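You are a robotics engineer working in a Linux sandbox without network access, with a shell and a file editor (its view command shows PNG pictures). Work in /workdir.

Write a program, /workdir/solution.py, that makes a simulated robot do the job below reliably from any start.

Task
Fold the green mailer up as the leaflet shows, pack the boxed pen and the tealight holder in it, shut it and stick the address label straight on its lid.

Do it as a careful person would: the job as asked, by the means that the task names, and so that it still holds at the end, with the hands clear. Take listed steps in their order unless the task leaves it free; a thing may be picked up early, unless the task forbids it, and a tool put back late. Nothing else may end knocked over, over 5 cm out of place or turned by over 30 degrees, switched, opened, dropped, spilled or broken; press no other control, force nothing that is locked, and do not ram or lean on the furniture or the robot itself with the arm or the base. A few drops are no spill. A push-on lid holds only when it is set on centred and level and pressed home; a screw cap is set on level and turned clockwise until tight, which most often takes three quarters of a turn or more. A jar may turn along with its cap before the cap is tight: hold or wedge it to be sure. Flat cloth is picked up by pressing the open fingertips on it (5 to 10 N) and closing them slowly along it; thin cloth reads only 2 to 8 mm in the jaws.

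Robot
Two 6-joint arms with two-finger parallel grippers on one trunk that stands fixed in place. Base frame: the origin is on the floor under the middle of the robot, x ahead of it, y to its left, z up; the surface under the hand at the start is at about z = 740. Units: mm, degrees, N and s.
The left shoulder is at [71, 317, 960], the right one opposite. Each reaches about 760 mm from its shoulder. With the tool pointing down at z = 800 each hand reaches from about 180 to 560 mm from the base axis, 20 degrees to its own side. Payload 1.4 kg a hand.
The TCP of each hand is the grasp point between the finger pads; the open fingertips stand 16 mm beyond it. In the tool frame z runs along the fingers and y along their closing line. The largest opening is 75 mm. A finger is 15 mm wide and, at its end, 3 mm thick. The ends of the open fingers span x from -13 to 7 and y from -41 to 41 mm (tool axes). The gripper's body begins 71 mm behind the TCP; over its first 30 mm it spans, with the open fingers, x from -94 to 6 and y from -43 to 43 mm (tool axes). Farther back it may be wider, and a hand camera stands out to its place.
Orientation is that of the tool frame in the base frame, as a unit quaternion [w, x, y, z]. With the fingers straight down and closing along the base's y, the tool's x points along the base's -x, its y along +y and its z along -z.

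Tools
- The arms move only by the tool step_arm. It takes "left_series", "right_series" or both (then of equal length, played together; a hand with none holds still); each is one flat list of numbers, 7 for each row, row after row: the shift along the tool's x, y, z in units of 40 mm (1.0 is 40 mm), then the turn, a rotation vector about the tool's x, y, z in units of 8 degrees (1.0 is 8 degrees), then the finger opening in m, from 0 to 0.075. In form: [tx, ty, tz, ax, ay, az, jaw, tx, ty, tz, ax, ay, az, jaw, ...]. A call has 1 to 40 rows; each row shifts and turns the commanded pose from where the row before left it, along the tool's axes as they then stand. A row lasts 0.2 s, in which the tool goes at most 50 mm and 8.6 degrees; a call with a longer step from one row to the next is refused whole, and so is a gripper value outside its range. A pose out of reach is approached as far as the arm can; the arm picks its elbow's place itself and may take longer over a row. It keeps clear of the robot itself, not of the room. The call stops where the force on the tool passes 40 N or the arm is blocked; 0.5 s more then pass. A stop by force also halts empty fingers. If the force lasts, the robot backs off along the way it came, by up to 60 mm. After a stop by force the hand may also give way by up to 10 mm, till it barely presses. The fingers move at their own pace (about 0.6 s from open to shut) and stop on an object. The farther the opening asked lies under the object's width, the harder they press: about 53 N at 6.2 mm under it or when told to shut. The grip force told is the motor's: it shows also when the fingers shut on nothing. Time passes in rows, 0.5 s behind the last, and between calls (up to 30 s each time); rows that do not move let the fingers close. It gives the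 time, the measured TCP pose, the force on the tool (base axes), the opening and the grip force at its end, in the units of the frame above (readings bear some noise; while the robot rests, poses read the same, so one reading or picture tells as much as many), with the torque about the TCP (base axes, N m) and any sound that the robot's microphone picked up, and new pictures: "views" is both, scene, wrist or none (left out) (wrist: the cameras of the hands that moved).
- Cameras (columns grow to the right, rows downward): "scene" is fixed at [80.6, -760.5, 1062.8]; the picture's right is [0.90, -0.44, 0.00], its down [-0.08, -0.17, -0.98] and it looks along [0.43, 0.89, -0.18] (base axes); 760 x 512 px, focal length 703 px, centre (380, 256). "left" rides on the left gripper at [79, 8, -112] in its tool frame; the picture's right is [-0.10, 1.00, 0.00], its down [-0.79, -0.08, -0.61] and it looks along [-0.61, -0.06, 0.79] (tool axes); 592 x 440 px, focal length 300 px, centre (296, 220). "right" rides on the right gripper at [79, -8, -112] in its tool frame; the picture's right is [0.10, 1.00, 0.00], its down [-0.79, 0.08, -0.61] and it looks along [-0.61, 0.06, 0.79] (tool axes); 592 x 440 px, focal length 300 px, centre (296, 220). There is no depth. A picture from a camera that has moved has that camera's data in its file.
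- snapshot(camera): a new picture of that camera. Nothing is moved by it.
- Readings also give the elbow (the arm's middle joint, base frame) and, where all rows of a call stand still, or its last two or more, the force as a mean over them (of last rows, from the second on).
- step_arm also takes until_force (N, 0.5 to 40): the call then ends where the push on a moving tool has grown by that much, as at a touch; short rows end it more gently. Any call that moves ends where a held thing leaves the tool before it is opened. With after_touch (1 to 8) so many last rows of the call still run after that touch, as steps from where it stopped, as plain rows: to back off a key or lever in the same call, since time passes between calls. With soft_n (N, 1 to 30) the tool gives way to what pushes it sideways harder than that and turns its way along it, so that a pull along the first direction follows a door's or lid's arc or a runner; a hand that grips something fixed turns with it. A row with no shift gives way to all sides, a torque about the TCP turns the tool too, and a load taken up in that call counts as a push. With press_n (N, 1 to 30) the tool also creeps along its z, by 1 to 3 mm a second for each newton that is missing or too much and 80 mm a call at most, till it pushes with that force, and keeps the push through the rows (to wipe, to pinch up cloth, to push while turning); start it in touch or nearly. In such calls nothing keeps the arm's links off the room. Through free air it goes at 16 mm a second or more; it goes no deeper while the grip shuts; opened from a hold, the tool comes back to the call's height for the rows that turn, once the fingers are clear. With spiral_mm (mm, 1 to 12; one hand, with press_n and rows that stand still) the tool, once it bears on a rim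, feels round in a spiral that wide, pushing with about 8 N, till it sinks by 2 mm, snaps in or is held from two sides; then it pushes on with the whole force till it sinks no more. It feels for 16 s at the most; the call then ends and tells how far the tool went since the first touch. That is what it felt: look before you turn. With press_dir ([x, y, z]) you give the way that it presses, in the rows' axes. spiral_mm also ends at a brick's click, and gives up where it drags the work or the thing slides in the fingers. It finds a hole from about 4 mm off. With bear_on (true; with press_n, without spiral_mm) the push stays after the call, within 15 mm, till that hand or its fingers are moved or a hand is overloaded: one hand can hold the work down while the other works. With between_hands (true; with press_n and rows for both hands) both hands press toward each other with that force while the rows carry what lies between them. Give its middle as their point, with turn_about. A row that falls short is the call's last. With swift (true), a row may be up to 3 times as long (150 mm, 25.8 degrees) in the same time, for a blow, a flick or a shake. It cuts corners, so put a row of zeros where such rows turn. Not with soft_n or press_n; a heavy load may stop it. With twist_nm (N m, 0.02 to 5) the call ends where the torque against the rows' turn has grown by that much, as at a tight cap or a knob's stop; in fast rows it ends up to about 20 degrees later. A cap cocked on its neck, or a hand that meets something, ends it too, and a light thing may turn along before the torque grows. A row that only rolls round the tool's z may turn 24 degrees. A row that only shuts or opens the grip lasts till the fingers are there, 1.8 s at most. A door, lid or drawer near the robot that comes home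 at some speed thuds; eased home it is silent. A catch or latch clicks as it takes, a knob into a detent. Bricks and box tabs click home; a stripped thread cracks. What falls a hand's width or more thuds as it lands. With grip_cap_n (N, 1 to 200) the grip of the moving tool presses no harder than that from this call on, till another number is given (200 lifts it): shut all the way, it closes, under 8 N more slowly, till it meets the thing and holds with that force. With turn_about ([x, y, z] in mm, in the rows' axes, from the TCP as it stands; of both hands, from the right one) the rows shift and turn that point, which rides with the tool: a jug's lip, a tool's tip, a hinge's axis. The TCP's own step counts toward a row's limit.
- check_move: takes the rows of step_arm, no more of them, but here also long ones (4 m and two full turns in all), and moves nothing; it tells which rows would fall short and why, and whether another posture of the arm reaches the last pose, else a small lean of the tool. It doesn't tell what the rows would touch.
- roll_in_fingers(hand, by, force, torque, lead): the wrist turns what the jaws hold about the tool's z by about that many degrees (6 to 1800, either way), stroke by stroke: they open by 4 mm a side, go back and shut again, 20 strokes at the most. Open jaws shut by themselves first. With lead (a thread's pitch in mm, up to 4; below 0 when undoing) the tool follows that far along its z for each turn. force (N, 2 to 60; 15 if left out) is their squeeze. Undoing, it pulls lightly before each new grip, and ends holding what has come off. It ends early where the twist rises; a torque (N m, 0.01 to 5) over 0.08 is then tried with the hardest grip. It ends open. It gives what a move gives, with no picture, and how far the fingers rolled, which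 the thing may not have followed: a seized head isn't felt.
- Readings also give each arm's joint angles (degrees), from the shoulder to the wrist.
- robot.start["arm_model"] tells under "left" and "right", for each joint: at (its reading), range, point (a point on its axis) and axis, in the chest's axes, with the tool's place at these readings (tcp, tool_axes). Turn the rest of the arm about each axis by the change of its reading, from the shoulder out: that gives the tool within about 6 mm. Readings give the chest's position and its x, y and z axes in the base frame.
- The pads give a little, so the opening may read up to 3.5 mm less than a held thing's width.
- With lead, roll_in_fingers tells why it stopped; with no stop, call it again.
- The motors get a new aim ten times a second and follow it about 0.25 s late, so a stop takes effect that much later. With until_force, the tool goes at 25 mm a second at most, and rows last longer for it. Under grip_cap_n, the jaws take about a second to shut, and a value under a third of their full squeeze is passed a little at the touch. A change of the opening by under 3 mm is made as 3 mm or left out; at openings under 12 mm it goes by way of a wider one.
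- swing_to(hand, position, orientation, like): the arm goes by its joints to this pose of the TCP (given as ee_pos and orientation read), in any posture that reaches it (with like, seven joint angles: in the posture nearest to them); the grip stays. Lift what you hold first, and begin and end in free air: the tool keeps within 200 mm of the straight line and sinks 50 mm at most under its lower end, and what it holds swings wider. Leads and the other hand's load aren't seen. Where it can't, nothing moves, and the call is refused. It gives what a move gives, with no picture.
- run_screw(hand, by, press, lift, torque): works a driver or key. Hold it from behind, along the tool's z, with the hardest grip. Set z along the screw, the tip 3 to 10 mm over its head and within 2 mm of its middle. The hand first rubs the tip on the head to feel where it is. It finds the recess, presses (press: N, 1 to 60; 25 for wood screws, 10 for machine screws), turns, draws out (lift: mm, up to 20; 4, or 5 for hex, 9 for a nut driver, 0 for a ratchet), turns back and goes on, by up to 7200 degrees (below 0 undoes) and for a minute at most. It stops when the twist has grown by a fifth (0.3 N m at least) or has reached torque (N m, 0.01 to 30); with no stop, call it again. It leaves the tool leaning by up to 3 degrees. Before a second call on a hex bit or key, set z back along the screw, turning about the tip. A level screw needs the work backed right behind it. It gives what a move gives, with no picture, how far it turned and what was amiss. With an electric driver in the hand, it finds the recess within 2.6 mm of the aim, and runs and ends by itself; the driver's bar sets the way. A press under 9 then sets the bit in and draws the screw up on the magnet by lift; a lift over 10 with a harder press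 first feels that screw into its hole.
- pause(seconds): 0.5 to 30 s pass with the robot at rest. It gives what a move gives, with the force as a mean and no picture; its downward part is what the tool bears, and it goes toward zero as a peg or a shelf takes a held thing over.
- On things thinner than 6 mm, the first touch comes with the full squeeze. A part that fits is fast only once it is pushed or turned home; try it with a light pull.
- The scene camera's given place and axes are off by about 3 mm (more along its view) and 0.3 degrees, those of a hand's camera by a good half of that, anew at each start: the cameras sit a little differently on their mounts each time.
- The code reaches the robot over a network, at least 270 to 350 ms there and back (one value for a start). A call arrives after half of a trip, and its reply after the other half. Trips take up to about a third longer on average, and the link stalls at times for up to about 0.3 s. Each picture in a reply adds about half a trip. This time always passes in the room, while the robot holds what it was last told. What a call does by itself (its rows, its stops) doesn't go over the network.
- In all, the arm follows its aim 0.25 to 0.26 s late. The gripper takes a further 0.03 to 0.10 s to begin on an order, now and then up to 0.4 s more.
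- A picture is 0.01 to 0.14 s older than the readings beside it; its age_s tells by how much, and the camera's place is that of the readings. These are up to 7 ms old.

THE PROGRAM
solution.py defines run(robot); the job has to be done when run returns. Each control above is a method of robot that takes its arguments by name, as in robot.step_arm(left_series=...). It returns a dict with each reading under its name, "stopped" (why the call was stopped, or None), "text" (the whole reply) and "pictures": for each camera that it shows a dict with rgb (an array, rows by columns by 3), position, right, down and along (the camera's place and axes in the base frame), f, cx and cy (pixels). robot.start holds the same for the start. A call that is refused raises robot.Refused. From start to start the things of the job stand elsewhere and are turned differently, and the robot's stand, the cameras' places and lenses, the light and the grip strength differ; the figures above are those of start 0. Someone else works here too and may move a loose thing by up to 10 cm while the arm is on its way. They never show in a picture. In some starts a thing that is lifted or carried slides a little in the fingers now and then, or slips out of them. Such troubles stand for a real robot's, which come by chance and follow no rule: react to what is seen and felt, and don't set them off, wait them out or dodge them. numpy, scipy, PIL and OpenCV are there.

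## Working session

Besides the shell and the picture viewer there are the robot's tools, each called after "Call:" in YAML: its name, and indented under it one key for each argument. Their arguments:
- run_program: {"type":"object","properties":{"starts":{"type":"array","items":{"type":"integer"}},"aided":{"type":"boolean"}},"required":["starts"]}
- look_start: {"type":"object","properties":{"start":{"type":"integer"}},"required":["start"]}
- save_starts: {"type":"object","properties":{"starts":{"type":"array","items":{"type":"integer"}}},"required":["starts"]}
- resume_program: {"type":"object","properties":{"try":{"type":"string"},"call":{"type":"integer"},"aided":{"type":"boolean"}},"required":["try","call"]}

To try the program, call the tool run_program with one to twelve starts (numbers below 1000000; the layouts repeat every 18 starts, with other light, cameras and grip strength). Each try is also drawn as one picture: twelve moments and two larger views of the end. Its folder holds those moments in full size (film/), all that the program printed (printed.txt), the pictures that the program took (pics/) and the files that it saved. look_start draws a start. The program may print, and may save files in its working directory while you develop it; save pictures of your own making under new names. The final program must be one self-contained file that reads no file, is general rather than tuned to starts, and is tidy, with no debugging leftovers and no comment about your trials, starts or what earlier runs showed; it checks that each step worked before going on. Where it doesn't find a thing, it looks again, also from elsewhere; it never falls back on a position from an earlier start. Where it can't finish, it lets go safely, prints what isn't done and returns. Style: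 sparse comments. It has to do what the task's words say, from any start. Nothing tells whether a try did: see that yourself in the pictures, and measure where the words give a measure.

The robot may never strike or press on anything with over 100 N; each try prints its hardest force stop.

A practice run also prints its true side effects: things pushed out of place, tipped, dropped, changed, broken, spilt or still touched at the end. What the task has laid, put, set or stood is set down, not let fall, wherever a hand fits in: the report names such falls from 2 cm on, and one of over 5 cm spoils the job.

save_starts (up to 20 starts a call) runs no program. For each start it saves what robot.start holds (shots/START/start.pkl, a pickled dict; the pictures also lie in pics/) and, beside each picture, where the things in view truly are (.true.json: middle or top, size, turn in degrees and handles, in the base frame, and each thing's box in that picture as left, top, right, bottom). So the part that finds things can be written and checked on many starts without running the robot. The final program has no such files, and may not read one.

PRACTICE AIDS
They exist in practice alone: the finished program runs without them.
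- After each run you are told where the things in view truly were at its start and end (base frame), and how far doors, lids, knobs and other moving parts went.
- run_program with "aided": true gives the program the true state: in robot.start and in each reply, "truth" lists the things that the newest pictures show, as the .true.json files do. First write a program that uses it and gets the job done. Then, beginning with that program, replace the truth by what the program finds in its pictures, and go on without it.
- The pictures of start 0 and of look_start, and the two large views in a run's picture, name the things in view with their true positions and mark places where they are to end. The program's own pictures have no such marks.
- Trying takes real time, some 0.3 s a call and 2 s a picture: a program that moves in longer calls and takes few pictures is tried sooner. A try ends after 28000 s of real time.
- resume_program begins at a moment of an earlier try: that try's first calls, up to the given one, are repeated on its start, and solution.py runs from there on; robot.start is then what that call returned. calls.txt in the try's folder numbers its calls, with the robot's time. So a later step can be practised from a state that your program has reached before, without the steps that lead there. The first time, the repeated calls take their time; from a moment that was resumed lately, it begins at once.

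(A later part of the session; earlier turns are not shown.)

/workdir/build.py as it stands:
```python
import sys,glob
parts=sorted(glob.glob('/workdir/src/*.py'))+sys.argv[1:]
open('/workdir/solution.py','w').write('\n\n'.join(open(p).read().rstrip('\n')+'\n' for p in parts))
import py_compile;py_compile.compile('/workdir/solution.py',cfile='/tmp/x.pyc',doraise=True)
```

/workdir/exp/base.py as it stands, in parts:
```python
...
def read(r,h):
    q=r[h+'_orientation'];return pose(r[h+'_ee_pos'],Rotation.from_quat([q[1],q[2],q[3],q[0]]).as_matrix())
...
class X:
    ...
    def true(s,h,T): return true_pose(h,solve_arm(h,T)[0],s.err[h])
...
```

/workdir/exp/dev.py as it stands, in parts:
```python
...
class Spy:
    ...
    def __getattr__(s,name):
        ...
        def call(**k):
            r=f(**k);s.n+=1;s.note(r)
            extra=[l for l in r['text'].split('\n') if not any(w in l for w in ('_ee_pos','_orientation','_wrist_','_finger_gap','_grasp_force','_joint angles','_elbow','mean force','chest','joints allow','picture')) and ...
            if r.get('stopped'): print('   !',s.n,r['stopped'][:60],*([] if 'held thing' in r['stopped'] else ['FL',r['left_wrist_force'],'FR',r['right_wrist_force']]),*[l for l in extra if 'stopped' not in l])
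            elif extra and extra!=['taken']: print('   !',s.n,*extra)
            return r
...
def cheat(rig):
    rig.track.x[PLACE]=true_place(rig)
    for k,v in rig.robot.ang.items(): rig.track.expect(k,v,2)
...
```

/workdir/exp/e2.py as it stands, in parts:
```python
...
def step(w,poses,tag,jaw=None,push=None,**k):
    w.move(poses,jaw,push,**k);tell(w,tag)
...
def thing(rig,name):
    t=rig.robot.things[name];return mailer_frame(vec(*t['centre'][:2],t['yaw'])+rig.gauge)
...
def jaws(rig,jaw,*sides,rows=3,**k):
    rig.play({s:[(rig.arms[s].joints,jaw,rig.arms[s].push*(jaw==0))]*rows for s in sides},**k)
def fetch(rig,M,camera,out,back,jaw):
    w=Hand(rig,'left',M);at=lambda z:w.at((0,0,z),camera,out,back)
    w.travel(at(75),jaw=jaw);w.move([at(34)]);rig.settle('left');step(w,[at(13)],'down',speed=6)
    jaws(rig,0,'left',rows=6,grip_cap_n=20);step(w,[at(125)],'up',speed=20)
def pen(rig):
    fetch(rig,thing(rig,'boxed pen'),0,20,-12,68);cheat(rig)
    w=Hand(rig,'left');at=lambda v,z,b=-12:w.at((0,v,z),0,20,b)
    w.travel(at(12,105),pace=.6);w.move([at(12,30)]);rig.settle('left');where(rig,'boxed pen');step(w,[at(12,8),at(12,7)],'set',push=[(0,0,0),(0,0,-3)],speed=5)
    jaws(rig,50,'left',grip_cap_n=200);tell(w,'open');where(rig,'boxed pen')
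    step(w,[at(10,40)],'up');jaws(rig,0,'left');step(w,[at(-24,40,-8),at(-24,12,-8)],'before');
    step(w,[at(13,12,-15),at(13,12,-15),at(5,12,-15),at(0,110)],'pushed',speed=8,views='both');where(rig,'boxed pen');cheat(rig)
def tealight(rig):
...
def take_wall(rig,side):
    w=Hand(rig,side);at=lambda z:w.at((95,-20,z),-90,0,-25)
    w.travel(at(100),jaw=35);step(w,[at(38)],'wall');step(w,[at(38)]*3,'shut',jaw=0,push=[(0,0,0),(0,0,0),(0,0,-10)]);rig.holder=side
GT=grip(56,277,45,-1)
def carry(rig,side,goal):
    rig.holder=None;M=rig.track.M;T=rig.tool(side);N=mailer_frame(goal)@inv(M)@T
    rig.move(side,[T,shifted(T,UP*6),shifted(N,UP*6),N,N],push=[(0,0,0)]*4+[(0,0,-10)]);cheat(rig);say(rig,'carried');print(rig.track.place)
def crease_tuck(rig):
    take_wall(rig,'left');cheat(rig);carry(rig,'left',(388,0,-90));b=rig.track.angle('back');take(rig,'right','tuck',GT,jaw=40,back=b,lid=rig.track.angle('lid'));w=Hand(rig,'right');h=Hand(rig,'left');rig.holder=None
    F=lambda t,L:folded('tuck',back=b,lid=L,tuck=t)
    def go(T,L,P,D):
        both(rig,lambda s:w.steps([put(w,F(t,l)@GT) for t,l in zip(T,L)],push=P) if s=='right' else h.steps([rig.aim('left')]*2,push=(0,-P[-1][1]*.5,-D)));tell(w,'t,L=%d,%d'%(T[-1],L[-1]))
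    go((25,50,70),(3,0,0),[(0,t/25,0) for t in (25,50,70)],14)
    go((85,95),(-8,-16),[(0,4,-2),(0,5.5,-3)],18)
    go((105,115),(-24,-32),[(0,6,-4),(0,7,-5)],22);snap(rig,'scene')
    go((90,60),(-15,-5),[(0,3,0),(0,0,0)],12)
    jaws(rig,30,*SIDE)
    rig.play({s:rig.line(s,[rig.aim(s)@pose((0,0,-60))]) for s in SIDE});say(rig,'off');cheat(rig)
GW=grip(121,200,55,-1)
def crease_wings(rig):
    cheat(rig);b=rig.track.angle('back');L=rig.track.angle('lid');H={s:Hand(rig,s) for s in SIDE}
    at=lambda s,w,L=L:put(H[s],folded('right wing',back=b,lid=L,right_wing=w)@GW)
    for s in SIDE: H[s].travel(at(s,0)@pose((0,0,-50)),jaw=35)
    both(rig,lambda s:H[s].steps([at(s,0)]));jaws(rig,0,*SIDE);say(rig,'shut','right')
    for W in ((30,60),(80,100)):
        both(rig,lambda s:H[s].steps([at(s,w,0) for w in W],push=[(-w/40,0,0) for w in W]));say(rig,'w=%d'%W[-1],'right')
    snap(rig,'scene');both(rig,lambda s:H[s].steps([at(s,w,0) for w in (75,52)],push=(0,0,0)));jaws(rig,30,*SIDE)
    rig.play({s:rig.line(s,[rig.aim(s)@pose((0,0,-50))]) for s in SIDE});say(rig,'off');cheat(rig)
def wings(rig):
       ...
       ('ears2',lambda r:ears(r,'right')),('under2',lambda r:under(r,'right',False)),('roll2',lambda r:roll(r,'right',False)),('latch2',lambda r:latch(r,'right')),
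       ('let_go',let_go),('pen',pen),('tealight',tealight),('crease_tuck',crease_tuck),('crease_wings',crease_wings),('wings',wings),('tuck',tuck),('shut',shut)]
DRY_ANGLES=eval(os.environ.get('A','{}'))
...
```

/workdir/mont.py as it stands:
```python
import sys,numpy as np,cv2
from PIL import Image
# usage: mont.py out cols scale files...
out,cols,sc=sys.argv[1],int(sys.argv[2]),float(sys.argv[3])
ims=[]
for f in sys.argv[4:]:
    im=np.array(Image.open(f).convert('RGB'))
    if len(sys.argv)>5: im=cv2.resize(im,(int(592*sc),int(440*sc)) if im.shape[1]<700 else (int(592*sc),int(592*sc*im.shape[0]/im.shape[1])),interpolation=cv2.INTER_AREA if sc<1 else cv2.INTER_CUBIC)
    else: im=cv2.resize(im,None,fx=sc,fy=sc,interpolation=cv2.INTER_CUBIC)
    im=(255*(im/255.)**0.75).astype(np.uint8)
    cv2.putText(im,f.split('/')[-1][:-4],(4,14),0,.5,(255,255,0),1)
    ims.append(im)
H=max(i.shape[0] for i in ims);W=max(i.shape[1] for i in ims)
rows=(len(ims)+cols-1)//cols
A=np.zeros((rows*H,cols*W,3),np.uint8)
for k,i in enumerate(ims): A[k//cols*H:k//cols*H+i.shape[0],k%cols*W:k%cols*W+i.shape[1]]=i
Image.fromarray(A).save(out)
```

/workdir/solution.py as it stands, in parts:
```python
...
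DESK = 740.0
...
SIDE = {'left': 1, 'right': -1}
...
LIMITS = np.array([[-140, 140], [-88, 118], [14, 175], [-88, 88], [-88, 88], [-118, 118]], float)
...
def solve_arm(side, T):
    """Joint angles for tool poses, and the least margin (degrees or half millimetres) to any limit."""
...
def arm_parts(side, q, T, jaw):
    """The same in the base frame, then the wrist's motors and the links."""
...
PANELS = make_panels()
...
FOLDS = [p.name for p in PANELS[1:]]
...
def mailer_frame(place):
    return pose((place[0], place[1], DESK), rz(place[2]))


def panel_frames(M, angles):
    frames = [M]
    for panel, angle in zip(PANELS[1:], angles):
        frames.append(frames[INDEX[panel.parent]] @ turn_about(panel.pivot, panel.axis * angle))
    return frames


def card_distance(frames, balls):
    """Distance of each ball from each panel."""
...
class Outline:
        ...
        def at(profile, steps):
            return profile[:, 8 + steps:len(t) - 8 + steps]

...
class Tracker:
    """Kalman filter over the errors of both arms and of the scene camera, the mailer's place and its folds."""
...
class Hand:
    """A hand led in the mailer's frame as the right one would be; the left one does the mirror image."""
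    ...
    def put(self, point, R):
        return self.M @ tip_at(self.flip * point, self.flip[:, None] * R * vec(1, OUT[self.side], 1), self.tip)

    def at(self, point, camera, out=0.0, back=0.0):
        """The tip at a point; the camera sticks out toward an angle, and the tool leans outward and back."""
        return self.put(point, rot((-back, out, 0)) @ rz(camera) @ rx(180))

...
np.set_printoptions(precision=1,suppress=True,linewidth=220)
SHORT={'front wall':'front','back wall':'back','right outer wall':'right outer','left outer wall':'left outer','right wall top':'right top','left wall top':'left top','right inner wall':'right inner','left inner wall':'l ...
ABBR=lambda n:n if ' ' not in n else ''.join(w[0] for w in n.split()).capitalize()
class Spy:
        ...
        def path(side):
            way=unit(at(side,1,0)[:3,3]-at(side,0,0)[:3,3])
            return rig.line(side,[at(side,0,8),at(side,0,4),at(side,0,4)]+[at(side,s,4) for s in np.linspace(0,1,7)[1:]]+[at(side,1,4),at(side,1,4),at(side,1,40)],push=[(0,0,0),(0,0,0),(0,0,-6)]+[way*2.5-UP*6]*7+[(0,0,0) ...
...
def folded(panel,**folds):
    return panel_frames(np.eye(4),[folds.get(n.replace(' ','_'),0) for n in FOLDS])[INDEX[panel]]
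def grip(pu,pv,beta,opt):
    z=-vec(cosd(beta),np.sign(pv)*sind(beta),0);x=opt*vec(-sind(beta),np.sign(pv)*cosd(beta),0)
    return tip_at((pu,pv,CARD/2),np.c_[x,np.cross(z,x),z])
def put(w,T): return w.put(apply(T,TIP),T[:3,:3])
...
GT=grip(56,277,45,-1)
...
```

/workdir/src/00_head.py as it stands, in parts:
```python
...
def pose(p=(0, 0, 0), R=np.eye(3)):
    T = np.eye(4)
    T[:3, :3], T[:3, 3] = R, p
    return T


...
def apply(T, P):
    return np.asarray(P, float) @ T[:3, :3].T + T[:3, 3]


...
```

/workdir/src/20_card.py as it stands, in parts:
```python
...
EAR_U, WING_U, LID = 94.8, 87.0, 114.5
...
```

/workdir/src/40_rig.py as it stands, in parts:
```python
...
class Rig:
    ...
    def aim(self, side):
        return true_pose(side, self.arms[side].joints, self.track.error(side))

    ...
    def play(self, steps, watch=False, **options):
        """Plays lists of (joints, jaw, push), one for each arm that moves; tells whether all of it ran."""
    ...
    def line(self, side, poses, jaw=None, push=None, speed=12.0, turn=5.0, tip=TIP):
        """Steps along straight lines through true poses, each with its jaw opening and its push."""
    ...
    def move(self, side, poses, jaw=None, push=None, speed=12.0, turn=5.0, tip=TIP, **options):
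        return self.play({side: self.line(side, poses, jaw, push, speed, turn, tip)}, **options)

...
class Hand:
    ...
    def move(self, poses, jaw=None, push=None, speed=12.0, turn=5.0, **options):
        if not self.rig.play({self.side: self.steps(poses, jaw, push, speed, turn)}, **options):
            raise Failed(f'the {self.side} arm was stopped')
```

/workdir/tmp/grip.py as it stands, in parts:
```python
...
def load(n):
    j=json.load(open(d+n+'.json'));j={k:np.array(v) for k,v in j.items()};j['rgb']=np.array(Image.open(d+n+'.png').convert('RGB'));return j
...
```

View /workdir/runs/059_start3/film/11_444s.png

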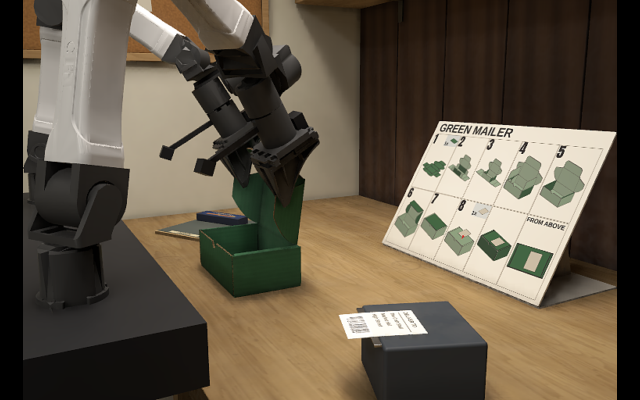

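```bash
cd /workdir && cat > tmp/des.py <<'E'
import sys;sys.path.insert(0,'/workdir')
from solution import *
import solution as S
class R0: pass
rig=R0();rig.track=Tracker()
BOX={'front':89,'back':89,**{s+' '+n:a for s in SIDE for n,a in (('front ear',89),('back ear',89),('outer',90),('top',85),('inner',95))}}
NAMES=('f+','f-','body','wrist','boom','cam','motor','link','link2','fore','upper')
def H(side,place): return Hand(rig,side,mailer_frame(place))
def check(tag,place,folds,hands,lim=8,base=BOX):
    F=panel_frames(mailer_frame(place),[{**base,**folds}.get(n,0) for n in FOLDS]);o=[];P={}
    for side,(T,jaw) in hands.items():
        q,m=solve_arm(side,T);P[side]=arm_parts(side,q,T,jaw);o.append('%s ik%.0f'%(side[0].upper(),m)+('(j%d)'%(1+np.minimum(q-LIMITS[:,0],LIMITS[:,1]-q).argmin()) if m<15 else ''))
        for name,p in zip(NAMES,P[side]):
            d=card_distance(F,p).min(1);o+=['%s:%s=%.0f'%(name,ABBR(PANELS[k].name),d[k]) for k in np.argsort(d)[:2] if d[k]<lim]
            z=(p[:,2]-p[:,3]).min()-DESK
            if z<20 and name[0]!='f': o.append('%s:z=%.0f'%(name,z))
    if len(P)==2:
        d=[((cdist(a[:,:3],b[:,:3])-a[:,3:]-b[:,3]).min(),NAMES[i],NAMES[k]) for i,a in enumerate(P['left']) for k,b in enumerate(P['right'])]
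        o.append('arms %.0f %s-%s'%min(d))
    print(tag,*o)
E
cat > tmp/d1.py <<'E'
from des import *
pl=(388,0,-90)
for G,g in ((grip(121,200,55,-1),55),(grip(125,200,35,-1),35),(grip(128,198,22,-1),22)):
  for w in (0,60,75,100):
    check('b%d w%d'%(g,w),pl,{'tuck':57,'right wing':w,'left wing':w},{s:(put(H(s,pl),folded('right wing',back=89,right_wing=w)@G),2) for s in SIDE},lim=5)
for t,L in ((0,0),(70,0),(95,-16),(115,-25)):
    check('t%d'%t,pl,{'tuck':t,'lid':L},{'right':(put(H('right',pl),folded('tuck',back=89,lid=L,tuck=t)@GT),2),'left':(H('left',pl).at((95,-20,38),-90,0,-25),8)})
E
cd tmp && python3 d1.py
```

```text
b55 w0 L ik35 f+:Lw=-0 f-:Lw=-0 R ik35 f+:Rw=-0 f-:Rw=-0 arms 177 f+-f-
b55 w60 L ik59 f+:Lw=-0 f-:Lw=-0 f-:tuck=2 R ik59 f+:Rw=-0 f+:tuck=2 f-:Rw=-0 arms 105 body-body
b55 w75 L ik61 f+:Lw=-0 f-:tuck=-1 f-:Lw=-0 R ik61 f+:tuck=-1 f+:Rw=-0 f-:Rw=-0 arms 88 body-body
b55 w100 L ik55 f+:Lw=-0 f+:tuck=1 f-:tuck=-1 f-:Lw=-0 R ik55 f+:tuck=-1 f+:Rw=-0 f-:Rw=-0 f-:tuck=1 arms -15 motor-motor
b35 w0 L ik34 f+:Lw=-0 f-:Lw=-0 R ik34 f+:Rw=-0 f-:Rw=-0 arms 244 f+-f-
b35 w60 L ik34 f+:Lw=-0 f-:Lw=-0 R ik34 f+:Rw=-0 f-:Rw=-0 arms 154 body-body
b35 w75 L ik36 f+:Lw=-0 f-:Lw=-0 R ik36 f+:Rw=-0 f-:Rw=-0 arms 114 body-body
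b35 w100 L ik46 f+:Lw=-0 f+:tuck=1 f-:tuck=-1 f-:Lw=-0 R ik46 f+:tuck=-1 f+:Rw=-0 f-:Rw=-0 f-:tuck=1 arms -37 motor-motor
b22 w0 L ik20 f+:Lw=-0 f-:Lw=-0 R ik20 f+:Rw=-0 f-:Rw=-0 arms 252 f+-f-
b22 w60 L ik21 f+:Lw=-0 f-:Lw=-0 R ik21 f+:Rw=-0 f-:Rw=-0 arms 184 body-body
b22 w75 L ik23 f+:Lw=-0 f-:Lw=-0 R ik23 f+:Rw=-0 f-:Rw=-0 arms 129 body-body
b22 w100 L ik34 f+:Lw=-0 f-:Lw=-0 R ik34 f+:Rw=-0 f-:Rw=-0 arms -39 motor-motor
t0 R ik31 f+:tuck=-0 f-:tuck=-0 L ik53 f+:Lo=-1 f+:Lt=-0 f-:Li=-1 f-:Lt=-0 arms 88 motor-f+
t70 R ik20 f+:tuck=-0 f-:tuck=-0 L ik53 f+:Lo=-1 f+:Lt=-0 f-:Li=-1 f-:Lt=-0 motor:tuck=2 arms 75 motor-f-
t95 R ik13(j4) f+:tuck=-0 f-:tuck=-0 L ik53 f+:Lo=-1 f+:Lt=-0 f-:Li=-1 f-:Lt=-0 arms 70 motor-f-
t115 R ik-9(j4) f+:tuck=-0 f-:tuck=-0 L ik53 f+:Lo=-1 f+:Lt=-0 f-:Li=-1 f-:Lt=-0 arms 77 motor-f-
```

```bash
cd /workdir/tmp && cat > d1.py <<'E'
from des import *
pl=(388,0,-90)
for G,g in ((grip(121,200,50,-1),50),):
  for w,v in ((0,0),(60,0),(110,0),(50,110),(50,50)):
    check('b%d w%d'%(g,w),pl,{'right wing':w,'left wing':v},{s:(put(H(s,pl),folded('right wing',back=89,right_wing=x)@G),2) for s,x in (('right',w),('left',v))},lim=5)
W={'right wing':56,'left wing':56}
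for t,L in ((0,0),(70,0),(95,-16),(115,-32)):
    check('t%d'%t,pl,{'tuck':t,'lid':L,**W},{'right':(put(H('right',pl),folded('tuck',back=89,lid=L,tuck=t)@GT),2),'left':(H('left',pl).at((95,-32,45),-90,0,-36),8)},lim=12)
for w,L in ((56,-6),(93,8),(95,30),(93,50)):
    F=folded('right wing',back=89,lid=L,right_wing=w)
    check('tips %d %d'%(w,L),pl,{'tuck':57,'lid':L,'right wing':w,'left wing':w},{s:(H(s,pl).at(apply(F,(WING_U+38,205,-4)),-150,45,-15),0) for s in SIDE},lim=12)
E
python3 d1.py
```

```text
b50 w0 R ik38 f+:Rw=-0 f-:Rw=-0 L ik38 f+:Lw=-0 f-:Lw=-0 arms 197 f+-f-
b50 w60 R ik53 f+:Rw=-0 f-:Rw=-0 L ik38 f+:Lw=-0 f-:Lw=-0 arms 159 f--body
b50 w110 R ik52 f+:Rw=-0 f+:tuck=4 f-:Rw=-0 L ik38 f+:Lw=-0 f-:Lw=-0 arms 91 body-motor
b50 w50 R ik54 f+:Rw=-0 f-:Rw=-0 L ik52 f+:Lw=-0 f-:Lw=-0 f-:tuck=4 arms 56 motor-body
b50 w50 R ik54 f+:Rw=-0 f-:Rw=-0 L ik54 f+:Lw=-0 f-:Lw=-0 arms 133 body-body
t0 R ik31 f+:tuck=-0 f-:tuck=-0 L ik41 f+:Lo=-1 f+:Lt=-1 f-:Li=-1 f-:Lt=-0 arms 117 motor-f+
t70 R ik20 f+:tuck=-0 f-:tuck=-0 L ik41 f+:Lo=-1 f+:Lt=-1 f-:Li=-1 f-:Lt=-0 arms 60 motor-f-
t95 R ik13(j4) f+:tuck=-0 f-:tuck=-0 L ik41 f+:Lo=-1 f+:Lt=-1 f-:Li=-1 f-:Lt=-0 arms 62 motor-f-
t115 R ik5(j4) f+:tuck=-0 f-:tuck=-0 L ik41 f+:Lo=-1 f+:Lt=-1 f-:Li=-1 f-:Lt=-0 arms 74 motor-body
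tips 56 -6 L ik44 f+:Lw=-1 f-:Lw=-1 R ik44 f+:Rw=-1 f-:Rw=-1 arms 216 f--f+
tips 93 8 L ik39 f+:Lw=1 f-:Lw=-0 R ik39 f+:Rw=-0 f-:Rw=1 arms 172 f--f+
tips 95 30 L ik37 f+:Lw=1 f-:Lw=-1 R ik37 f+:Rw=-1 f-:Rw=1 arms 169 f--f+
tips 93 50 L ik37 f+:Lw=0 f-:Lw=-1 R ik37 f+:Rw=-1 f-:Rw=0 arms 172 f--f+
```

```bash
cd /workdir/tmp && cat > d1.py <<'E'
from des import *
for pl in ((388,0,-90),(388,0,-110),(388,60,-100)):
 for cam,out,back in ((0,20,-12),(0,20,-6),(0,30,-5),(0,35,0),(180,20,-5),(180,35,0)):
  for z in (7,60):
    check('%s c%d o%d b%d z%d'%(pl[1:],cam,out,back,z),pl,{},{'left':(H('left',pl).at((0,8,z),cam,out,back),50)},lim=25 if z>7 else 12)
E
python3 d1.py | sed 's/f[+-]:base=[-0-9]*//g'; cd ..; python3 - <<'E'
import json,glob
for s in range(18):
    T={}
    for f in glob.glob(f'shots/{s}/pics/*.true.json'):
        d=json.load(open(f));d=d if isinstance(d,list) else d.get('things',d)
        for t in d: T[t['name']]=t
    print(s,*['%s(%d,%d,%d)'%(n.split()[-1][:4],*T[n]['centre'][:2],T[n]['yaw']) for n in T if not n.startswith('green mailer ')])
E
```

```text
(0, -90) c0 o20 b-12 z7 L ik70   f-:front=3 body:front=9 motor:tuck=8
(0, -90) c0 o20 b-12 z60 L ik65 f+:lid=19 f+:back=23 body:lid=24 motor:tuck=14
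(0, -90) c0 o20 b-6 z7 L ik67  f+:lid=10  f-:front=11 motor:tuck=-14 motor:lid=0 link:tuck=7
(0, -90) c0 o20 b-6 z60 L ik57 f+:lid=11 f+:tuck=18 body:lid=14 body:tuck=16 motor:tuck=-7 link:tuck=10
(0, -90) c0 o30 b-5 z7 L ik68  f+:back=9  body:lid=11 motor:tuck=-19 motor:lid=-2 link:tuck=3 link:lid=9
(0, -90) c0 o30 b-5 z60 L ik67 f+:lid=10 f+:tuck=14 body:lid=12 body:tuck=14 motor:tuck=-10 link:tuck=6
(0, -90) c0 o35 b0 z7 L ik60  f+:back=3  body:lid=2 body:back=11 motor:tuck=-37 motor:lid=-15 link:tuck=-15 link:lid=-9
(0, -90) c0 o35 b0 z60 L ik60 f+:lid=4 f+:tuck=5 body:lid=3 body:tuck=4 wrist:tuck=20 wrist:lid=20 motor:tuck=-24 motor:Lw=21 link:tuck=-13 link2:tuck=16
(0, -90) c180 o20 b-5 z7 L ik-5(j6) f+:Lo=-1 f+:Lfe=-1 f-:Lbe=-1 f-:Lo=0 body:Lt=-12 body:Lo=-12 wrist:Lt=7 wrist:Li=7 motor:lid=-28 motor:tuck=-27 link:lid=-4 link:Lw=-2
(0, -90) c180 o20 b-5 z60 L ik-5(j6) f+:Lt=17 f+:Li=17 f-:Lw=8 f-:lid=9 body:Lw=10 body:lid=11 motor:tuck=-27 motor:Lw=10 link:tuck=-3 link:lid=21
(0, -90) c180 o35 b0 z7 L ik-2(j6) f+:Lfe=-1 f+:Li=-1 f-:Lbe=-1 f-:Li=-1 body:Lo=-12 body:Lfe=-9 wrist:Lt=-14 wrist:Lo=-14 motor:Lw=-29 motor:lid=-11 link:Lw=-21 link:lid=4
(0, -90) c180 o35 b0 z60 L ik-2(j6) f+:Lo=1 f+:Lt=2 f-:Lo=1 f-:Lt=2 body:Lw=2 body:lid=3 wrist:Lw=19 wrist:lid=24 motor:lid=-12 motor:tuck=-7 link:Lw=0 link:lid=4 link2:Lw=19
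(0, -110) c0 o20 b-12 z7 L ik52   f-:front=3 body:front=9 motor:tuck=-7 motor:lid=4
(0, -110) c0 o20 b-12 z60 L ik52 f+:lid=19 f+:back=23 body:lid=24 motor:tuck=-2 link:tuck=20
(0, -110) c0 o20 b-6 z7 L ik50  f+:lid=10  f-:front=11 motor:tuck=-29 motor:lid=-12 link:tuck=-3 link:lid=3
(0, -110) c0 o20 b-6 z60 L ik50 f+:lid=11 f+:tuck=18 body:lid=14 body:tuck=16 motor:tuck=-21 link:tuck=-1
(0, -110) c0 o30 b-5 z7 L ik48  f+:back=9  body:lid=11 motor:tuck=-34 motor:lid=-17 link:tuck=-7 link:lid=-4
(0, -110) c0 o30 b-5 z60 L ik48 f+:lid=10 f+:tuck=14 body:lid=12 body:tuck=14 motor:tuck=-27 motor:Lw=19 link:tuck=-6
(0, -110) c0 o35 b0 z7 L ik44  f+:back=3  body:lid=2 body:back=11 motor:tuck=-31 motor:lid=-29 link:tuck=-25 link:lid=-23
(0, -110) c0 o35 b0 z60 L ik44 f+:lid=4 f+:tuck=5 body:lid=3 body:tuck=4 wrist:tuck=20 wrist:lid=20 motor:tuck=-30 motor:Lw=14 link:tuck=-24 link:Lw=20 link2:tuck=16
(0, -110) c180 o20 b-5 z7 L ik17 f+:Lo=-1 f+:Lfe=-1 f-:Lbe=-1 f-:Lo=0 body:Lt=-12 body:Lo=-12 wrist:Lt=7 wrist:Li=7 motor:Lw=-36 motor:lid=-32 link:Lw=-11 link:lid=-9
(0, -110) c180 o20 b-5 z60 L ik17 f+:Lt=17 f+:Li=17 f-:Lw=8 f-:lid=9 body:Lw=10 body:lid=11 motor:tuck=-27 motor:lid=5 link:tuck=-6 link:lid=12
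(0, -110) c180 o35 b0 z7 L ik23 f+:Lfe=-1 f+:Li=-1 f-:Lbe=-1 f-:Li=-1 body:Lo=-12 body:Lfe=-9 wrist:Lo=-14 wrist:Lt=-14 motor:Lw=-34 link:Lw=-28
(0, -110) c180 o35 b0 z60 L ik23 f+:Lo=1 f+:Lt=2 f-:Lo=1 f-:Lt=2 body:Lw=2 body:lid=3 wrist:Lw=19 wrist:lid=24 motor:Lw=-13 motor:lid=13 link:Lw=-7 link:lid=19 link2:Lw=19
(60, -100) c0 o20 b-12 z7 L ik56   f-:front=3 body:front=9 motor:tuck=-5 motor:lid=6
(60, -100) c0 o20 b-12 z60 L ik56 f+:lid=19 f+:back=23 body:lid=24 motor:tuck=1 link:tuck=22
(60, -100) c0 o20 b-6 z7 L ik54  f+:lid=10  f-:front=11 motor:tuck=-27 motor:lid=-10 link:tuck=-2 link:lid=4
(60, -100) c0 o20 b-6 z60 L ik54 f+:lid=11 f+:tuck=18 body:lid=14 body:tuck=16 motor:tuck=-19 link:tuck=1
(60, -100) c0 o30 b-5 z7 L ik51  f+:back=9  body:lid=11 motor:tuck=-32 motor:lid=-15 link:tuck=-6 link:lid=-2
(60, -100) c0 o30 b-5 z60 L ik51 f+:lid=10 f+:tuck=14 body:lid=12 body:tuck=14 motor:tuck=-24 motor:Lw=20 link:tuck=-5
(60, -100) c0 o35 b0 z7 L ik48  f+:back=3  body:lid=2 body:back=11 motor:tuck=-30 motor:lid=-27 link:tuck=-24 link:lid=-21
(60, -100) c0 o35 b0 z60 L ik48 f+:lid=4 f+:tuck=5 body:lid=3 body:tuck=4 wrist:tuck=20 wrist:lid=20 motor:tuck=-29 motor:Lw=15 link:tuck=-23 link:Lw=21 link2:tuck=16
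(60, -100) c180 o20 b-5 z7 L ik15(j6) f+:Lo=-1 f+:Lfe=-1 f-:Lbe=-1 f-:Lo=0 body:Lt=-12 body:Lo=-12 wrist:Lt=7 wrist:Li=7 motor:Lw=-37 motor:lid=-35 link:Lw=-11 link:lid=-10
(60, -100) c180 o20 b-5 z60 L ik15(j6) f+:Lt=17 f+:Li=17 f-:Lw=8 f-:lid=9 body:Lw=10 body:lid=11 motor:tuck=-30 motor:lid=6 link:tuck=-7 link:lid=13
(60, -100) c180 o35 b0 z7 L ik21 f+:Lfe=-1 f+:Li=-1 f-:Lbe=-1 f-:Li=-1 body:Lo=-12 body:Lfe=-9 wrist:Lo=-14 wrist:Lt=-14 motor:Lw=-34 motor:lid=12 link:Lw=-28
(60, -100) c180 o35 b0 z60 L ik21 f+:Lo=1 f+:Lt=2 f-:Lo=1 f-:Lt=2 body:Lw=2 body:lid=3 wrist:Lw=19 wrist:lid=24 motor:Lw=-12 motor:lid=12 link:Lw=-6 link:lid=18 link2:Lw=19
0 mail(391,113,-75) pen(478,519,28) hold(536,447,26) labe(386,-282,-76) feed(425,-272,-76)
1 mail(294,-56,-93) pen(269,392,54) hold(353,352,52) labe(275,-364,-118)
2 mail(485,122,-62) pen(605,439,-80) hold(518,407,-82) labe(456,-284,-97) feed(496,-289,-97)
3 mail(384,-3,-75) pen(456,402,-58) hold(388,339,-60) labe(360,-433,-111)
4 mail(321,66,-67) pen(326,496,-36) hold(287,413,-38) labe(301,-356,-84)
5 mail(394,44,-21) pen(404,397,-145) hold(339,462,-147) labe(385,-324,-63)
6 mail(393,-124,-71) pen(396,350,18) hold(439,269,16) labe(424,-467,-68) boar(409,302,16)
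7 mail(405,-99,-61) pen(473,287,134) hold(526,363,132) labe(321,-441,-96)
8 mail(336,7,-57) pen(238,454,40) hold(310,395,38) labe(224,-367,-96) boar(269,414,38)
9 mail(417,-16,-117) pen(621,412,-131) hold(541,458,-133) labe(436,-338,-69)
10 mail(293,-54,-74) pen(465,404,-6) hold(472,312,-8) labe(244,-358,-105)
11 mail(393,-164,-57) pen(536,209,-145) hold(470,273,-147) labe(280,-463,-92) boar(508,251,-147)
12 mail(382,-54,-66) pen(489,251,-166) hold(451,335,-168) labe(368,-435,-89)
13 mail(320,-145,-64) pen(499,196,-114) hold(409,217,-116) labe(266,-524,-70)
14 mail(432,-72,-42) pen(437,371,-12) hold(434,278,-14) labe(373,-443,-67) feed(410,-428,-67)
15 mail(402,53,-123) pen(515,401,-84) hold(427,374,-86) labe(321,-381,-123)
16 mail(319,113,-69) pen(517,512,-32) hold(483,427,-34) labe(341,-307,-94) feed(381,-310,-94)
17 mail(444,45,-103) pen(514,362,-179) hold(495,452,179) labe(409,-340,-97) boar(515,412,179)
```

```bash
cd /workdir && python3 - <<'E'
s=open('exp/e2.py').read()
s=s.replace("fetch(rig,thing(rig,'boxed pen'),0,20,-12,68)","fetch(rig,thing(rig,'boxed pen'),0,20,0,68)")
s=s.replace("at=lambda v,z,b=-12:w.at((0,v,z),0,20,b)","at=lambda v,z,b=-13:w.at((0,v+2,z+2),0,20,b)").replace("at(-24,40,-8),at(-24,12,-8)","at(-24,40,-8),at(-24,10,-8)").replace("at(13,12,-15),at(13,12,-15),at(5,12,-15)","at(11,10,-15),at(11,10,-15),at(5,10,-15)")
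s=s.replace("w.at((95,-20,z),-90,0,-25)","w.at((95,-32,z),-90,0,-36)").replace("step(w,[at(38)],'wall');step(w,[at(38)]*3","step(w,[at(45)],'wall');step(w,[at(45)]*3")
s=s.replace("take_wall(rig,'left');cheat(rig);carry(rig,'left',(388,0,-90));","take_wall(rig,'left');cheat(rig);")
s=s.replace("def crease_tuck(rig):","""def nearer(rig):
    take_wall(rig,'left');cheat(rig);carry(rig,'left',(388,0,-90));jaws(rig,30,'left');rig.move('left',[rig.aim('left')@pose((0,0,-60))])
def crease_tuck(rig):""")
s=s.replace("GW=grip(121,200,55,-1)","GW=grip(121,200,50,-1)")
a=s.index("    for W in ((30,60),(80,100)):");b=s.index("    rig.play({s:rig.line(s,[rig.aim(s)@pose((0,0,-50))])")
s=s[:a]+"""    for s in SIDE:
        W=(30,60,90,112);step(H[s],[at(s,w,0) for w in W],'bent',push=[(-w/50,0,0) for w in W]);step(H[s],[at(s,w,0) for w in (85,56)],'back',push=(0,0,0))
    jaws(rig,30,*SIDE)
"""+s[b:]
s=s.replace("('crease_tuck',crease_tuck),('crease_wings',crease_wings)","('nearer',nearer),('crease_wings',crease_wings),('crease_tuck',crease_tuck)")
open('exp/e2.py','w').write(s)
s=open('exp/dev.py').read()
s=s.replace("r['stopped'][:60]","r['stopped'][:60 if 'held' in r['stopped'] else 130]")
open('exp/dev.py','w').write(s)
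E
python3 build.py exp/dev.py exp/e2.py
```

```text
(no output)
```

Call:
resume_program:
  try: "053_start3"
  call: 131
  aided: true

```text
start 3: the program ran to its end; ended at 452 s after 52 calls; force stops 0; side effects: ml box flap is still touched; ml box left side is still touched; ml box left inner is still touched; ml box front is still touched; picture: runs/060_start3/film.png
truly, at the start (base frame, mm): green mailer middle [384.0, -3.0, 741.0], turned -75.0 degrees; boxed pen middle [456.0, 402.0, 758.0], turned -58.0 degrees; green mailer inside top [387.0, -2.0, 743.0], turned -75.0 degrees; tealight holder middle [388.0, 339.0, 759.0], turned -60.0 degrees; address label middle [360.0, -433.0, 815.0], turned -111.0 degrees; green mailer right front ear middle [326.0, -144.0, 741.0], turned to -0.0 degrees (shut 90.0, open 0.0); green mailer front wall middle [294.0, -27.0, 741.0], turned to 0.0 degrees (shut 90.0, open 0.0); green mailer right outer wall middle [418.0, -131.0, 741.0], turned to -0.0 degrees (shut 90.0, open 0.0); green mailer left inner wall middle [330.0, 198.0, 741.0], turned to 0.0 degrees (shut 90.0, open 0.0); green mailer left wall top middle [339.0, 162.0, 741.0], turned to 0.0 degrees (shut 90.0, open 0.0); green mailer right wall top middle [428.0, -168.0, 741.0], turned to 0.0 degrees (shut 90.0, open 0.0); green mailer left outer wall middle [349.0, 126.0, 741.0], turned to -0.0 degrees (shut 90.0, open 0.0); green mailer right inner wall middle [437.0, -204.0, 741.0], turned to 0.0 degrees (shut 90.0, open 0.0); green mailer left back ear middle [441.0, 138.0, 741.0], turned to 0.0 degrees (shut 90.0, open 0.0); green mailer left front ear middle [263.0, 91.0, 741.0], turned to -0.0 degrees (shut 90.0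, open 0.0); green mailer right back ear middle [504.0, -96.0, 741.0], turned to 0.0 degrees (shut 90.0, open 0.0)
truly, at the end (base frame, mm): green mailer middle [378.0, 12.0, 742.0], turned -91.0 degrees; boxed pen middle [411.0, 8.0, 753.0], turned -94.0 degrees; green mailer inside top [382.0, 12.0, 743.0], turned -91.0 degrees; tealight holder middle [359.0, 14.0, 753.0], turned -91.0 degrees; address label middle [360.0, -433.0, 815.0], turned -111.0 degrees; green mailer left front ear middle [346.0, 107.0, 775.0], turned to 89.5 degrees (shut 90.0, open 0.0); green mailer left wall top middle [378.0, 107.0, 812.0], turned to 78.8 degrees (shut 90.0, open 0.0); green mailer left inner wall middle [379.0, 103.0, 778.0], turned to 101.5 degrees (shut 90.0, open 0.0); green mailer left outer wall middle [379.0, 110.0, 777.0], turned to 89.8 degrees (shut 90.0, open 0.0); green mailer tuck flap middle [431.0, 11.0, 957.0], turned to 1.4 degrees (shut 90.0, open 0.0); green mailer left back ear middle [411.0, 106.0, 775.0], turned to 89.6 degrees (shut 90.0, open 0.0); green mailer front wall middle [318.0, 12.0, 776.0], turned to 89.2 degrees (shut 90.0, open 0.0); green mailer left lid wing middle [415.0, 112.0, 868.0], turned to 56.1 degrees (shut 90.0, open 0.0); green mailer right lid wing middle [413.0, -91.0, 868.0], turned to 53.0 degrees (shut 90.0, open 0.0); green mailer lid middle [435.0, 11.0, 869.0], turned to 1.8 degrees (shut 90.0, open 0.0); green mailer back wall middle [437.0, 11.0, 777.0], turned to 89.8 degrees (shut 90.0, open 0.0)
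truly, parts that move: green mailer right front ear turns from 90 (shut) to 0 (open) degrees: -0 at the start, -0 to 89.5 on the way, 89.5 at the end; green mailer front wall turns from 90 (shut) to 0 (open) degrees: 0 at the start, 0 to 89.3 on the way, 89.2 at the end; green mailer right outer wall turns from 90 (shut) to 0 (open) degrees: -0 at the start, -0 to 89.7 on the way, 89.7 at the end; green mailer left inner wall turns from 90 (shut) to 0 (open) degrees: 0 at the start, 0 to 101.5 on the way, 101.5 at the end; green mailer left wall top turns from 90 (shut) to 0 (open) degrees: 0 at the start, 0 to 79.5 on the way, 78.8 at the end; green mailer right wall top turns from 90 (shut) to 0 (open) degrees: 0 at the start, 0 to 81.4 on the way, 81.4 at the end; green mailer left outer wall turns from 90 (shut) to 0 (open) degrees: -0 at the start, -0 to 90.2 on the way, 89.8 at the end; green mailer right inner wall turns from 90 (shut) to 0 (open) degrees: 0 at the start, 0 to 98 on the way, 98 at the end
resume 321.4_[2 off 0.2
135 down err 0,1,2 F -1,-1,1 gap 68 dM 0,0,0 Rfe=89 front=88 Ro=89 Li=99 Lt=79 Rt=81 Lo=89 Ri=98 Lbe=89 Lfe=89 Rbe=89 back=88
137 up err 1,0,1 F -2,6,-1 gap 39 dM 0,0,0 
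    boxed pen [ 0.5  9.  38. ] 3.0 13
143 set err -2,-1,0 F -3,-3,6 gap 39 dM 0,0,0 
144 open err -1,3,3 F -1,-2,1 gap 50 dM -1,0,0 
    boxed pen [ 0.4 12.  12. ] 3.0 0
145 up err -1,2,2 F -1,-1,-2 gap 50 dM -1,0,0 
147 before err 1,0,2 F -1,0,1 gap 0 dM -1,0,0 
148 pushed err -1,2,2 F 0,1,-1 gap 0 dM -1,0,0 
    boxed pen [ 2.3 33.2 12. ] -3.0 0
== pen done: call 148 t 359
152 down err 0,0,1 F 0,-1,2 gap 75 dM 0,0,0 
154 up err 0,1,2 F 1,-1,-3 gap 55 dM 0,0,0 
    tealight holder [ -1.1 -17.1  42. ] 0.0 1
158 set err -2,-2,-1 F -2,-1,4 gap 55 dM 0,0,0 
160 open err -1,1,2 F -1,-1,-1 gap 68 dM 0,-1,0 
    tealight holder [ -4.  -19.2  13. ] 0.0 0
    boxed pen [ 1.3 33.1 12. ] -3.0 0
== tealight done: call 160 t 389
162 wall err 0,3,3 F 0,1,3 gap 35 dM 0,0,0 
163 shut err 0,2,1 F -1,-1,12 gap 9 dM 0,1,0 
164 carried dM 0,0,0 
[387.1   1.7 -89. ]
== nearer done: call 166 t 402
170 shut err -1,0,0 F 0,1,2 gap 2 dM -1,-1,0 
171 bent err 3,-1,1 F -4,-2,-1 gap 2 dM -1,-2,1 Lw=110
172 back err 0,0,1 F 0,-1,0 gap 2 dM -1,-1,1 Lw=55
173 bent err -1,-3,0 F 6,-3,-1 gap 2 dM -3,5,-2 Lw=58 Rw=108
174 back err -1,-1,-1 F 2,-4,-1 gap 2 dM -1,4,-2 Rw=53
176 off dM -1,4,-2 Lw=56
== crease_wings done: call 176 t 436
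178 wall err 3,3,3 F -1,0,3 gap 35 dM 0,0,0 
179 shut err 1,2,1 F -4,-5,14 gap 9 dM 0,-1,0 Li=101
181 in err 1,0,0 F 1,-5,0 gap 40 dM 0,0,0 
182 shut err 0,0,-4 F 0,2,2 gap 2 dM 0,0,0 
   ! 183 left hand out of reach, approached as far as the arm can: row 1 (row 1: the arm would meet the robot's body; short by 16.0 mm and 3.0 degrees)
ERROR Failed('stopped') crease_tuck:1222 go:1221 both:1036
```

```bash
cd /workdir && python3 - <<'E'
s=open('exp/e2.py').read()
s=s.replace("w.at((95,-32,z),-90,0,-36)","w.at((95,-32,z),-90,0,-27)")
s=s.replace("take_wall(rig,'left');cheat(rig);b=","take_wall(rig,'left');cheat(rig);carry(rig,'left',(410,0,-90));b=")
open('exp/e2.py','w').write(s)
E
python3 build.py exp/dev.py exp/e2.py
```

```text
(no output)
```

Call:
resume_program:
  try: "060_start3"
  call: 176
  aided: true

```text
start 3: the program ran to its end; ended at 494 s after 24 calls; force stops 0; side effects: none; picture: runs/061_start3/film.png
truly, at the start (base frame, mm): green mailer middle [384.0, -3.0, 741.0], turned -75.0 degrees; boxed pen middle [456.0, 402.0, 758.0], turned -58.0 degrees; green mailer inside top [387.0, -2.0, 743.0], turned -75.0 degrees; tealight holder middle [388.0, 339.0, 759.0], turned -60.0 degrees; address label middle [360.0, -433.0, 815.0], turned -111.0 degrees; green mailer right front ear middle [326.0, -144.0, 741.0], turned to -0.0 degrees (shut 90.0, open 0.0); green mailer front wall middle [294.0, -27.0, 741.0], turned to 0.0 degrees (shut 90.0, open 0.0); green mailer right outer wall middle [418.0, -131.0, 741.0], turned to -0.0 degrees (shut 90.0, open 0.0); green mailer left inner wall middle [330.0, 198.0, 741.0], turned to 0.0 degrees (shut 90.0, open 0.0); green mailer left wall top middle [339.0, 162.0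, 741.0], turned to 0.0 degrees (shut 90.0, open 0.0); green mailer right wall top middle [428.0, -168.0, 741.0], turned to 0.0 degrees (shut 90.0, open 0.0); green mailer left outer wall middle [349.0, 126.0, 741.0], turned to -0.0 degrees (shut 90.0, open 0.0); green mailer right inner wall middle [437.0, -204.0, 741.0], turned to 0.0 degrees (shut 90.0, open 0.0); green mailer left back ear middle [441.0, 138.0, 741.0], turned to 0.0 degrees (shut 90.0, open 0.0); green mailer left front ear middle [263.0, 91.0, 741.0], turned to -0.0 degrees (shut 90.0, open 0.0); green mailer right back ear middle [504.0, -96.0, 741.0], turned to 0.0 degrees (shut 90.0, open 0.0)
truly, at the end (base frame, mm): green mailer middle [290.0, -4.0, 741.0], turned -89.0 degrees; boxed pen middle [325.0, -6.0, 752.0], turned -91.0 degrees; green mailer inside top [294.0, -4.0, 743.0], turned -89.0 degrees; tealight holder middle [272.0, -1.0, 753.0], turned -94.0 degrees; address label middle [360.0, -433.0, 815.0], turned -111.0 degrees; green mailer right lid wing middle [332.0, -106.0, 869.0], turned to 52.4 degrees (shut 90.0, open 0.0); green mailer right wall top middle [291.0, -99.0, 811.0], turned to 81.5 degrees (shut 90.0, open 0.0); green mailer right outer wall middle [291.0, -102.0, 776.0], turned to 89.7 degrees (shut 90.0, open 0.0); green mailer right inner wall middle [291.0, -95.0, 778.0], turned to 97.8 degrees (shut 90.0, open 0.0); green mailer lid middle [352.0, -3.0, 868.0], turned to -5.3 degrees (shut 90.0, open 0.0); green mailer tuck flap middle [331.0, -3.0, 943.0], turned to 57.2 degrees (shut 90.0, open 0.0); green mailer back wall middle [348.0, -3.0, 776.0], turned to 91.1 degrees (shut 90.0, open 0.0); green mailer front wall middle [230.0, -5.0, 776.0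], turned to 89.4 degrees (shut 90.0, open 0.0); order board middle [413.0, 376.0, 744.0], turned -60.0 degrees; green mailer left lid wing middle [329.0, 98.0, 869.0], turned to 55.3 degrees (shut 90.0, open 0.0); green mailer left wall top middle [288.0, 91.0, 811.0], turned to 77.0 degrees (shut 90.0, open 0.0)
truly, parts that move: green mailer right front ear turns from 90 (shut) to 0 (open) degrees: -0 at the start, -0 to 89.5 on the way, 89.5 at the end; green mailer front wall turns from 90 (shut) to 0 (open) degrees: 0 at the start, 0 to 89.4 on the way, 89.4 at the end; green mailer right outer wall turns from 90 (shut) to 0 (open) degrees: -0 at the start, -0 to 89.7 on the way, 89.7 at the end; green mailer left inner wall turns from 90 (shut) to 0 (open) degrees: 0 at the start, 0 to 102.3 on the way, 102.2 at the end; green mailer left wall top turns from 90 (shut) to 0 (open) degrees: 0 at the start, 0 to 79.4 on the way, 77 at the end; green mailer right wall top turns from 90 (shut) to 0 (open) degrees: 0 at the start, 0 to 81.5 on the way, 81.5 at the end; green mailer left outer wall turns from 90 (shut) to 0 (open) degrees: -0 at the start, -0 to 90.3 on the way, 89.7 at the end; green mailer right inner wall turns from 90 (shut) to 0 (open) degrees: 0 at the start, 0 to 98 on the way, 97.8 at the end
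resume 436.2_[3 off 1.8
178 wall err 1,2,1 F 0,1,2 gap 35 dM -1,2,-4 Rfe=89 front=89 Ro=89 Li=100 Lt=78 Rt=81 Lo=89 Ri=98 Lbe=89 Lfe=89 Rbe=89 Lw=55 back=89 Rw=48 tuck=-1
179 shut err -2,1,0 F 2,1,13 gap 8 dM 5,2,0 Lw=53 lid=-1
180 carried dM 0,0,0 
[408.1   0.7 -90. ]
182 in err 0,-1,0 F 0,2,2 gap 40 dM 0,0,0 
183 shut err 0,-1,-1 F 0,1,0 gap 2 dM 0,0,0 
184 t,L=70,0 err 2,2,0 F 1,1,6 gap 2 dM 0,0,0 Lw=45 lid=1 tuck=68
185 t,L=95,-16 err 4,4,0 F 1,-4,2 gap 2 dM 0,0,1 Li=102 back=86 lid=-10 tuck=92
186 t,L=115,-32 err 5,4,2 F 0,-5,4 gap 2 dM 0,0,1 back=84 lid=-23 tuck=112
188 t,L=60,-5 err 2,1,0 F 0,0,0 gap 2 dM 1,0,1 back=89 lid=-3 tuck=57
190 off dM -3,0,2 lid=-5
== crease_tuck done: call 190 t 467
194 w,L=93,8 err -14,-7,5 F 1,2,-1 gap 0 dM -70,-2,-2 Lt=77 Lw=55 lid=-3 Rw=52
196 w,L=95,30 err -14,-9,5 F 1,0,3 gap 0 dM -94,-5,-1 
197 w,L=93,50 err -13,-13,-1 F 1,0,4 gap 0 dM -108,-6,-1 
199 off dM -108,-6,-1 lid=-5
== wings done: call 200 t 494
ERROR Failed('the right arm does not reach there') tuck:1255 travel:830 travel:795 way:786 route:749
```

```bash
cd /workdir && ls runs/061_start3/pics runs/061_start3/film | tr '\n' ' '; python3 mont.py tmp/m.png 2 1.2 $(ls runs/061_start3/pics/*scene.png | head -3) runs/061_start3/film/10*
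```

```text
runs/061_start3/film: 00_318s.png 01_340s.png 02_359s.png 03_380s.png 04_400s.png 05_424s.png 06_424s.png 07_446s.png 08_461s.png 09_483s.png 10_487s.png 11_494s.png  runs/061_start3/pics: 238_scene.json 238_scene.png 246_scene.json 246_scene.png 249_scene.json 249_scene.png 
```

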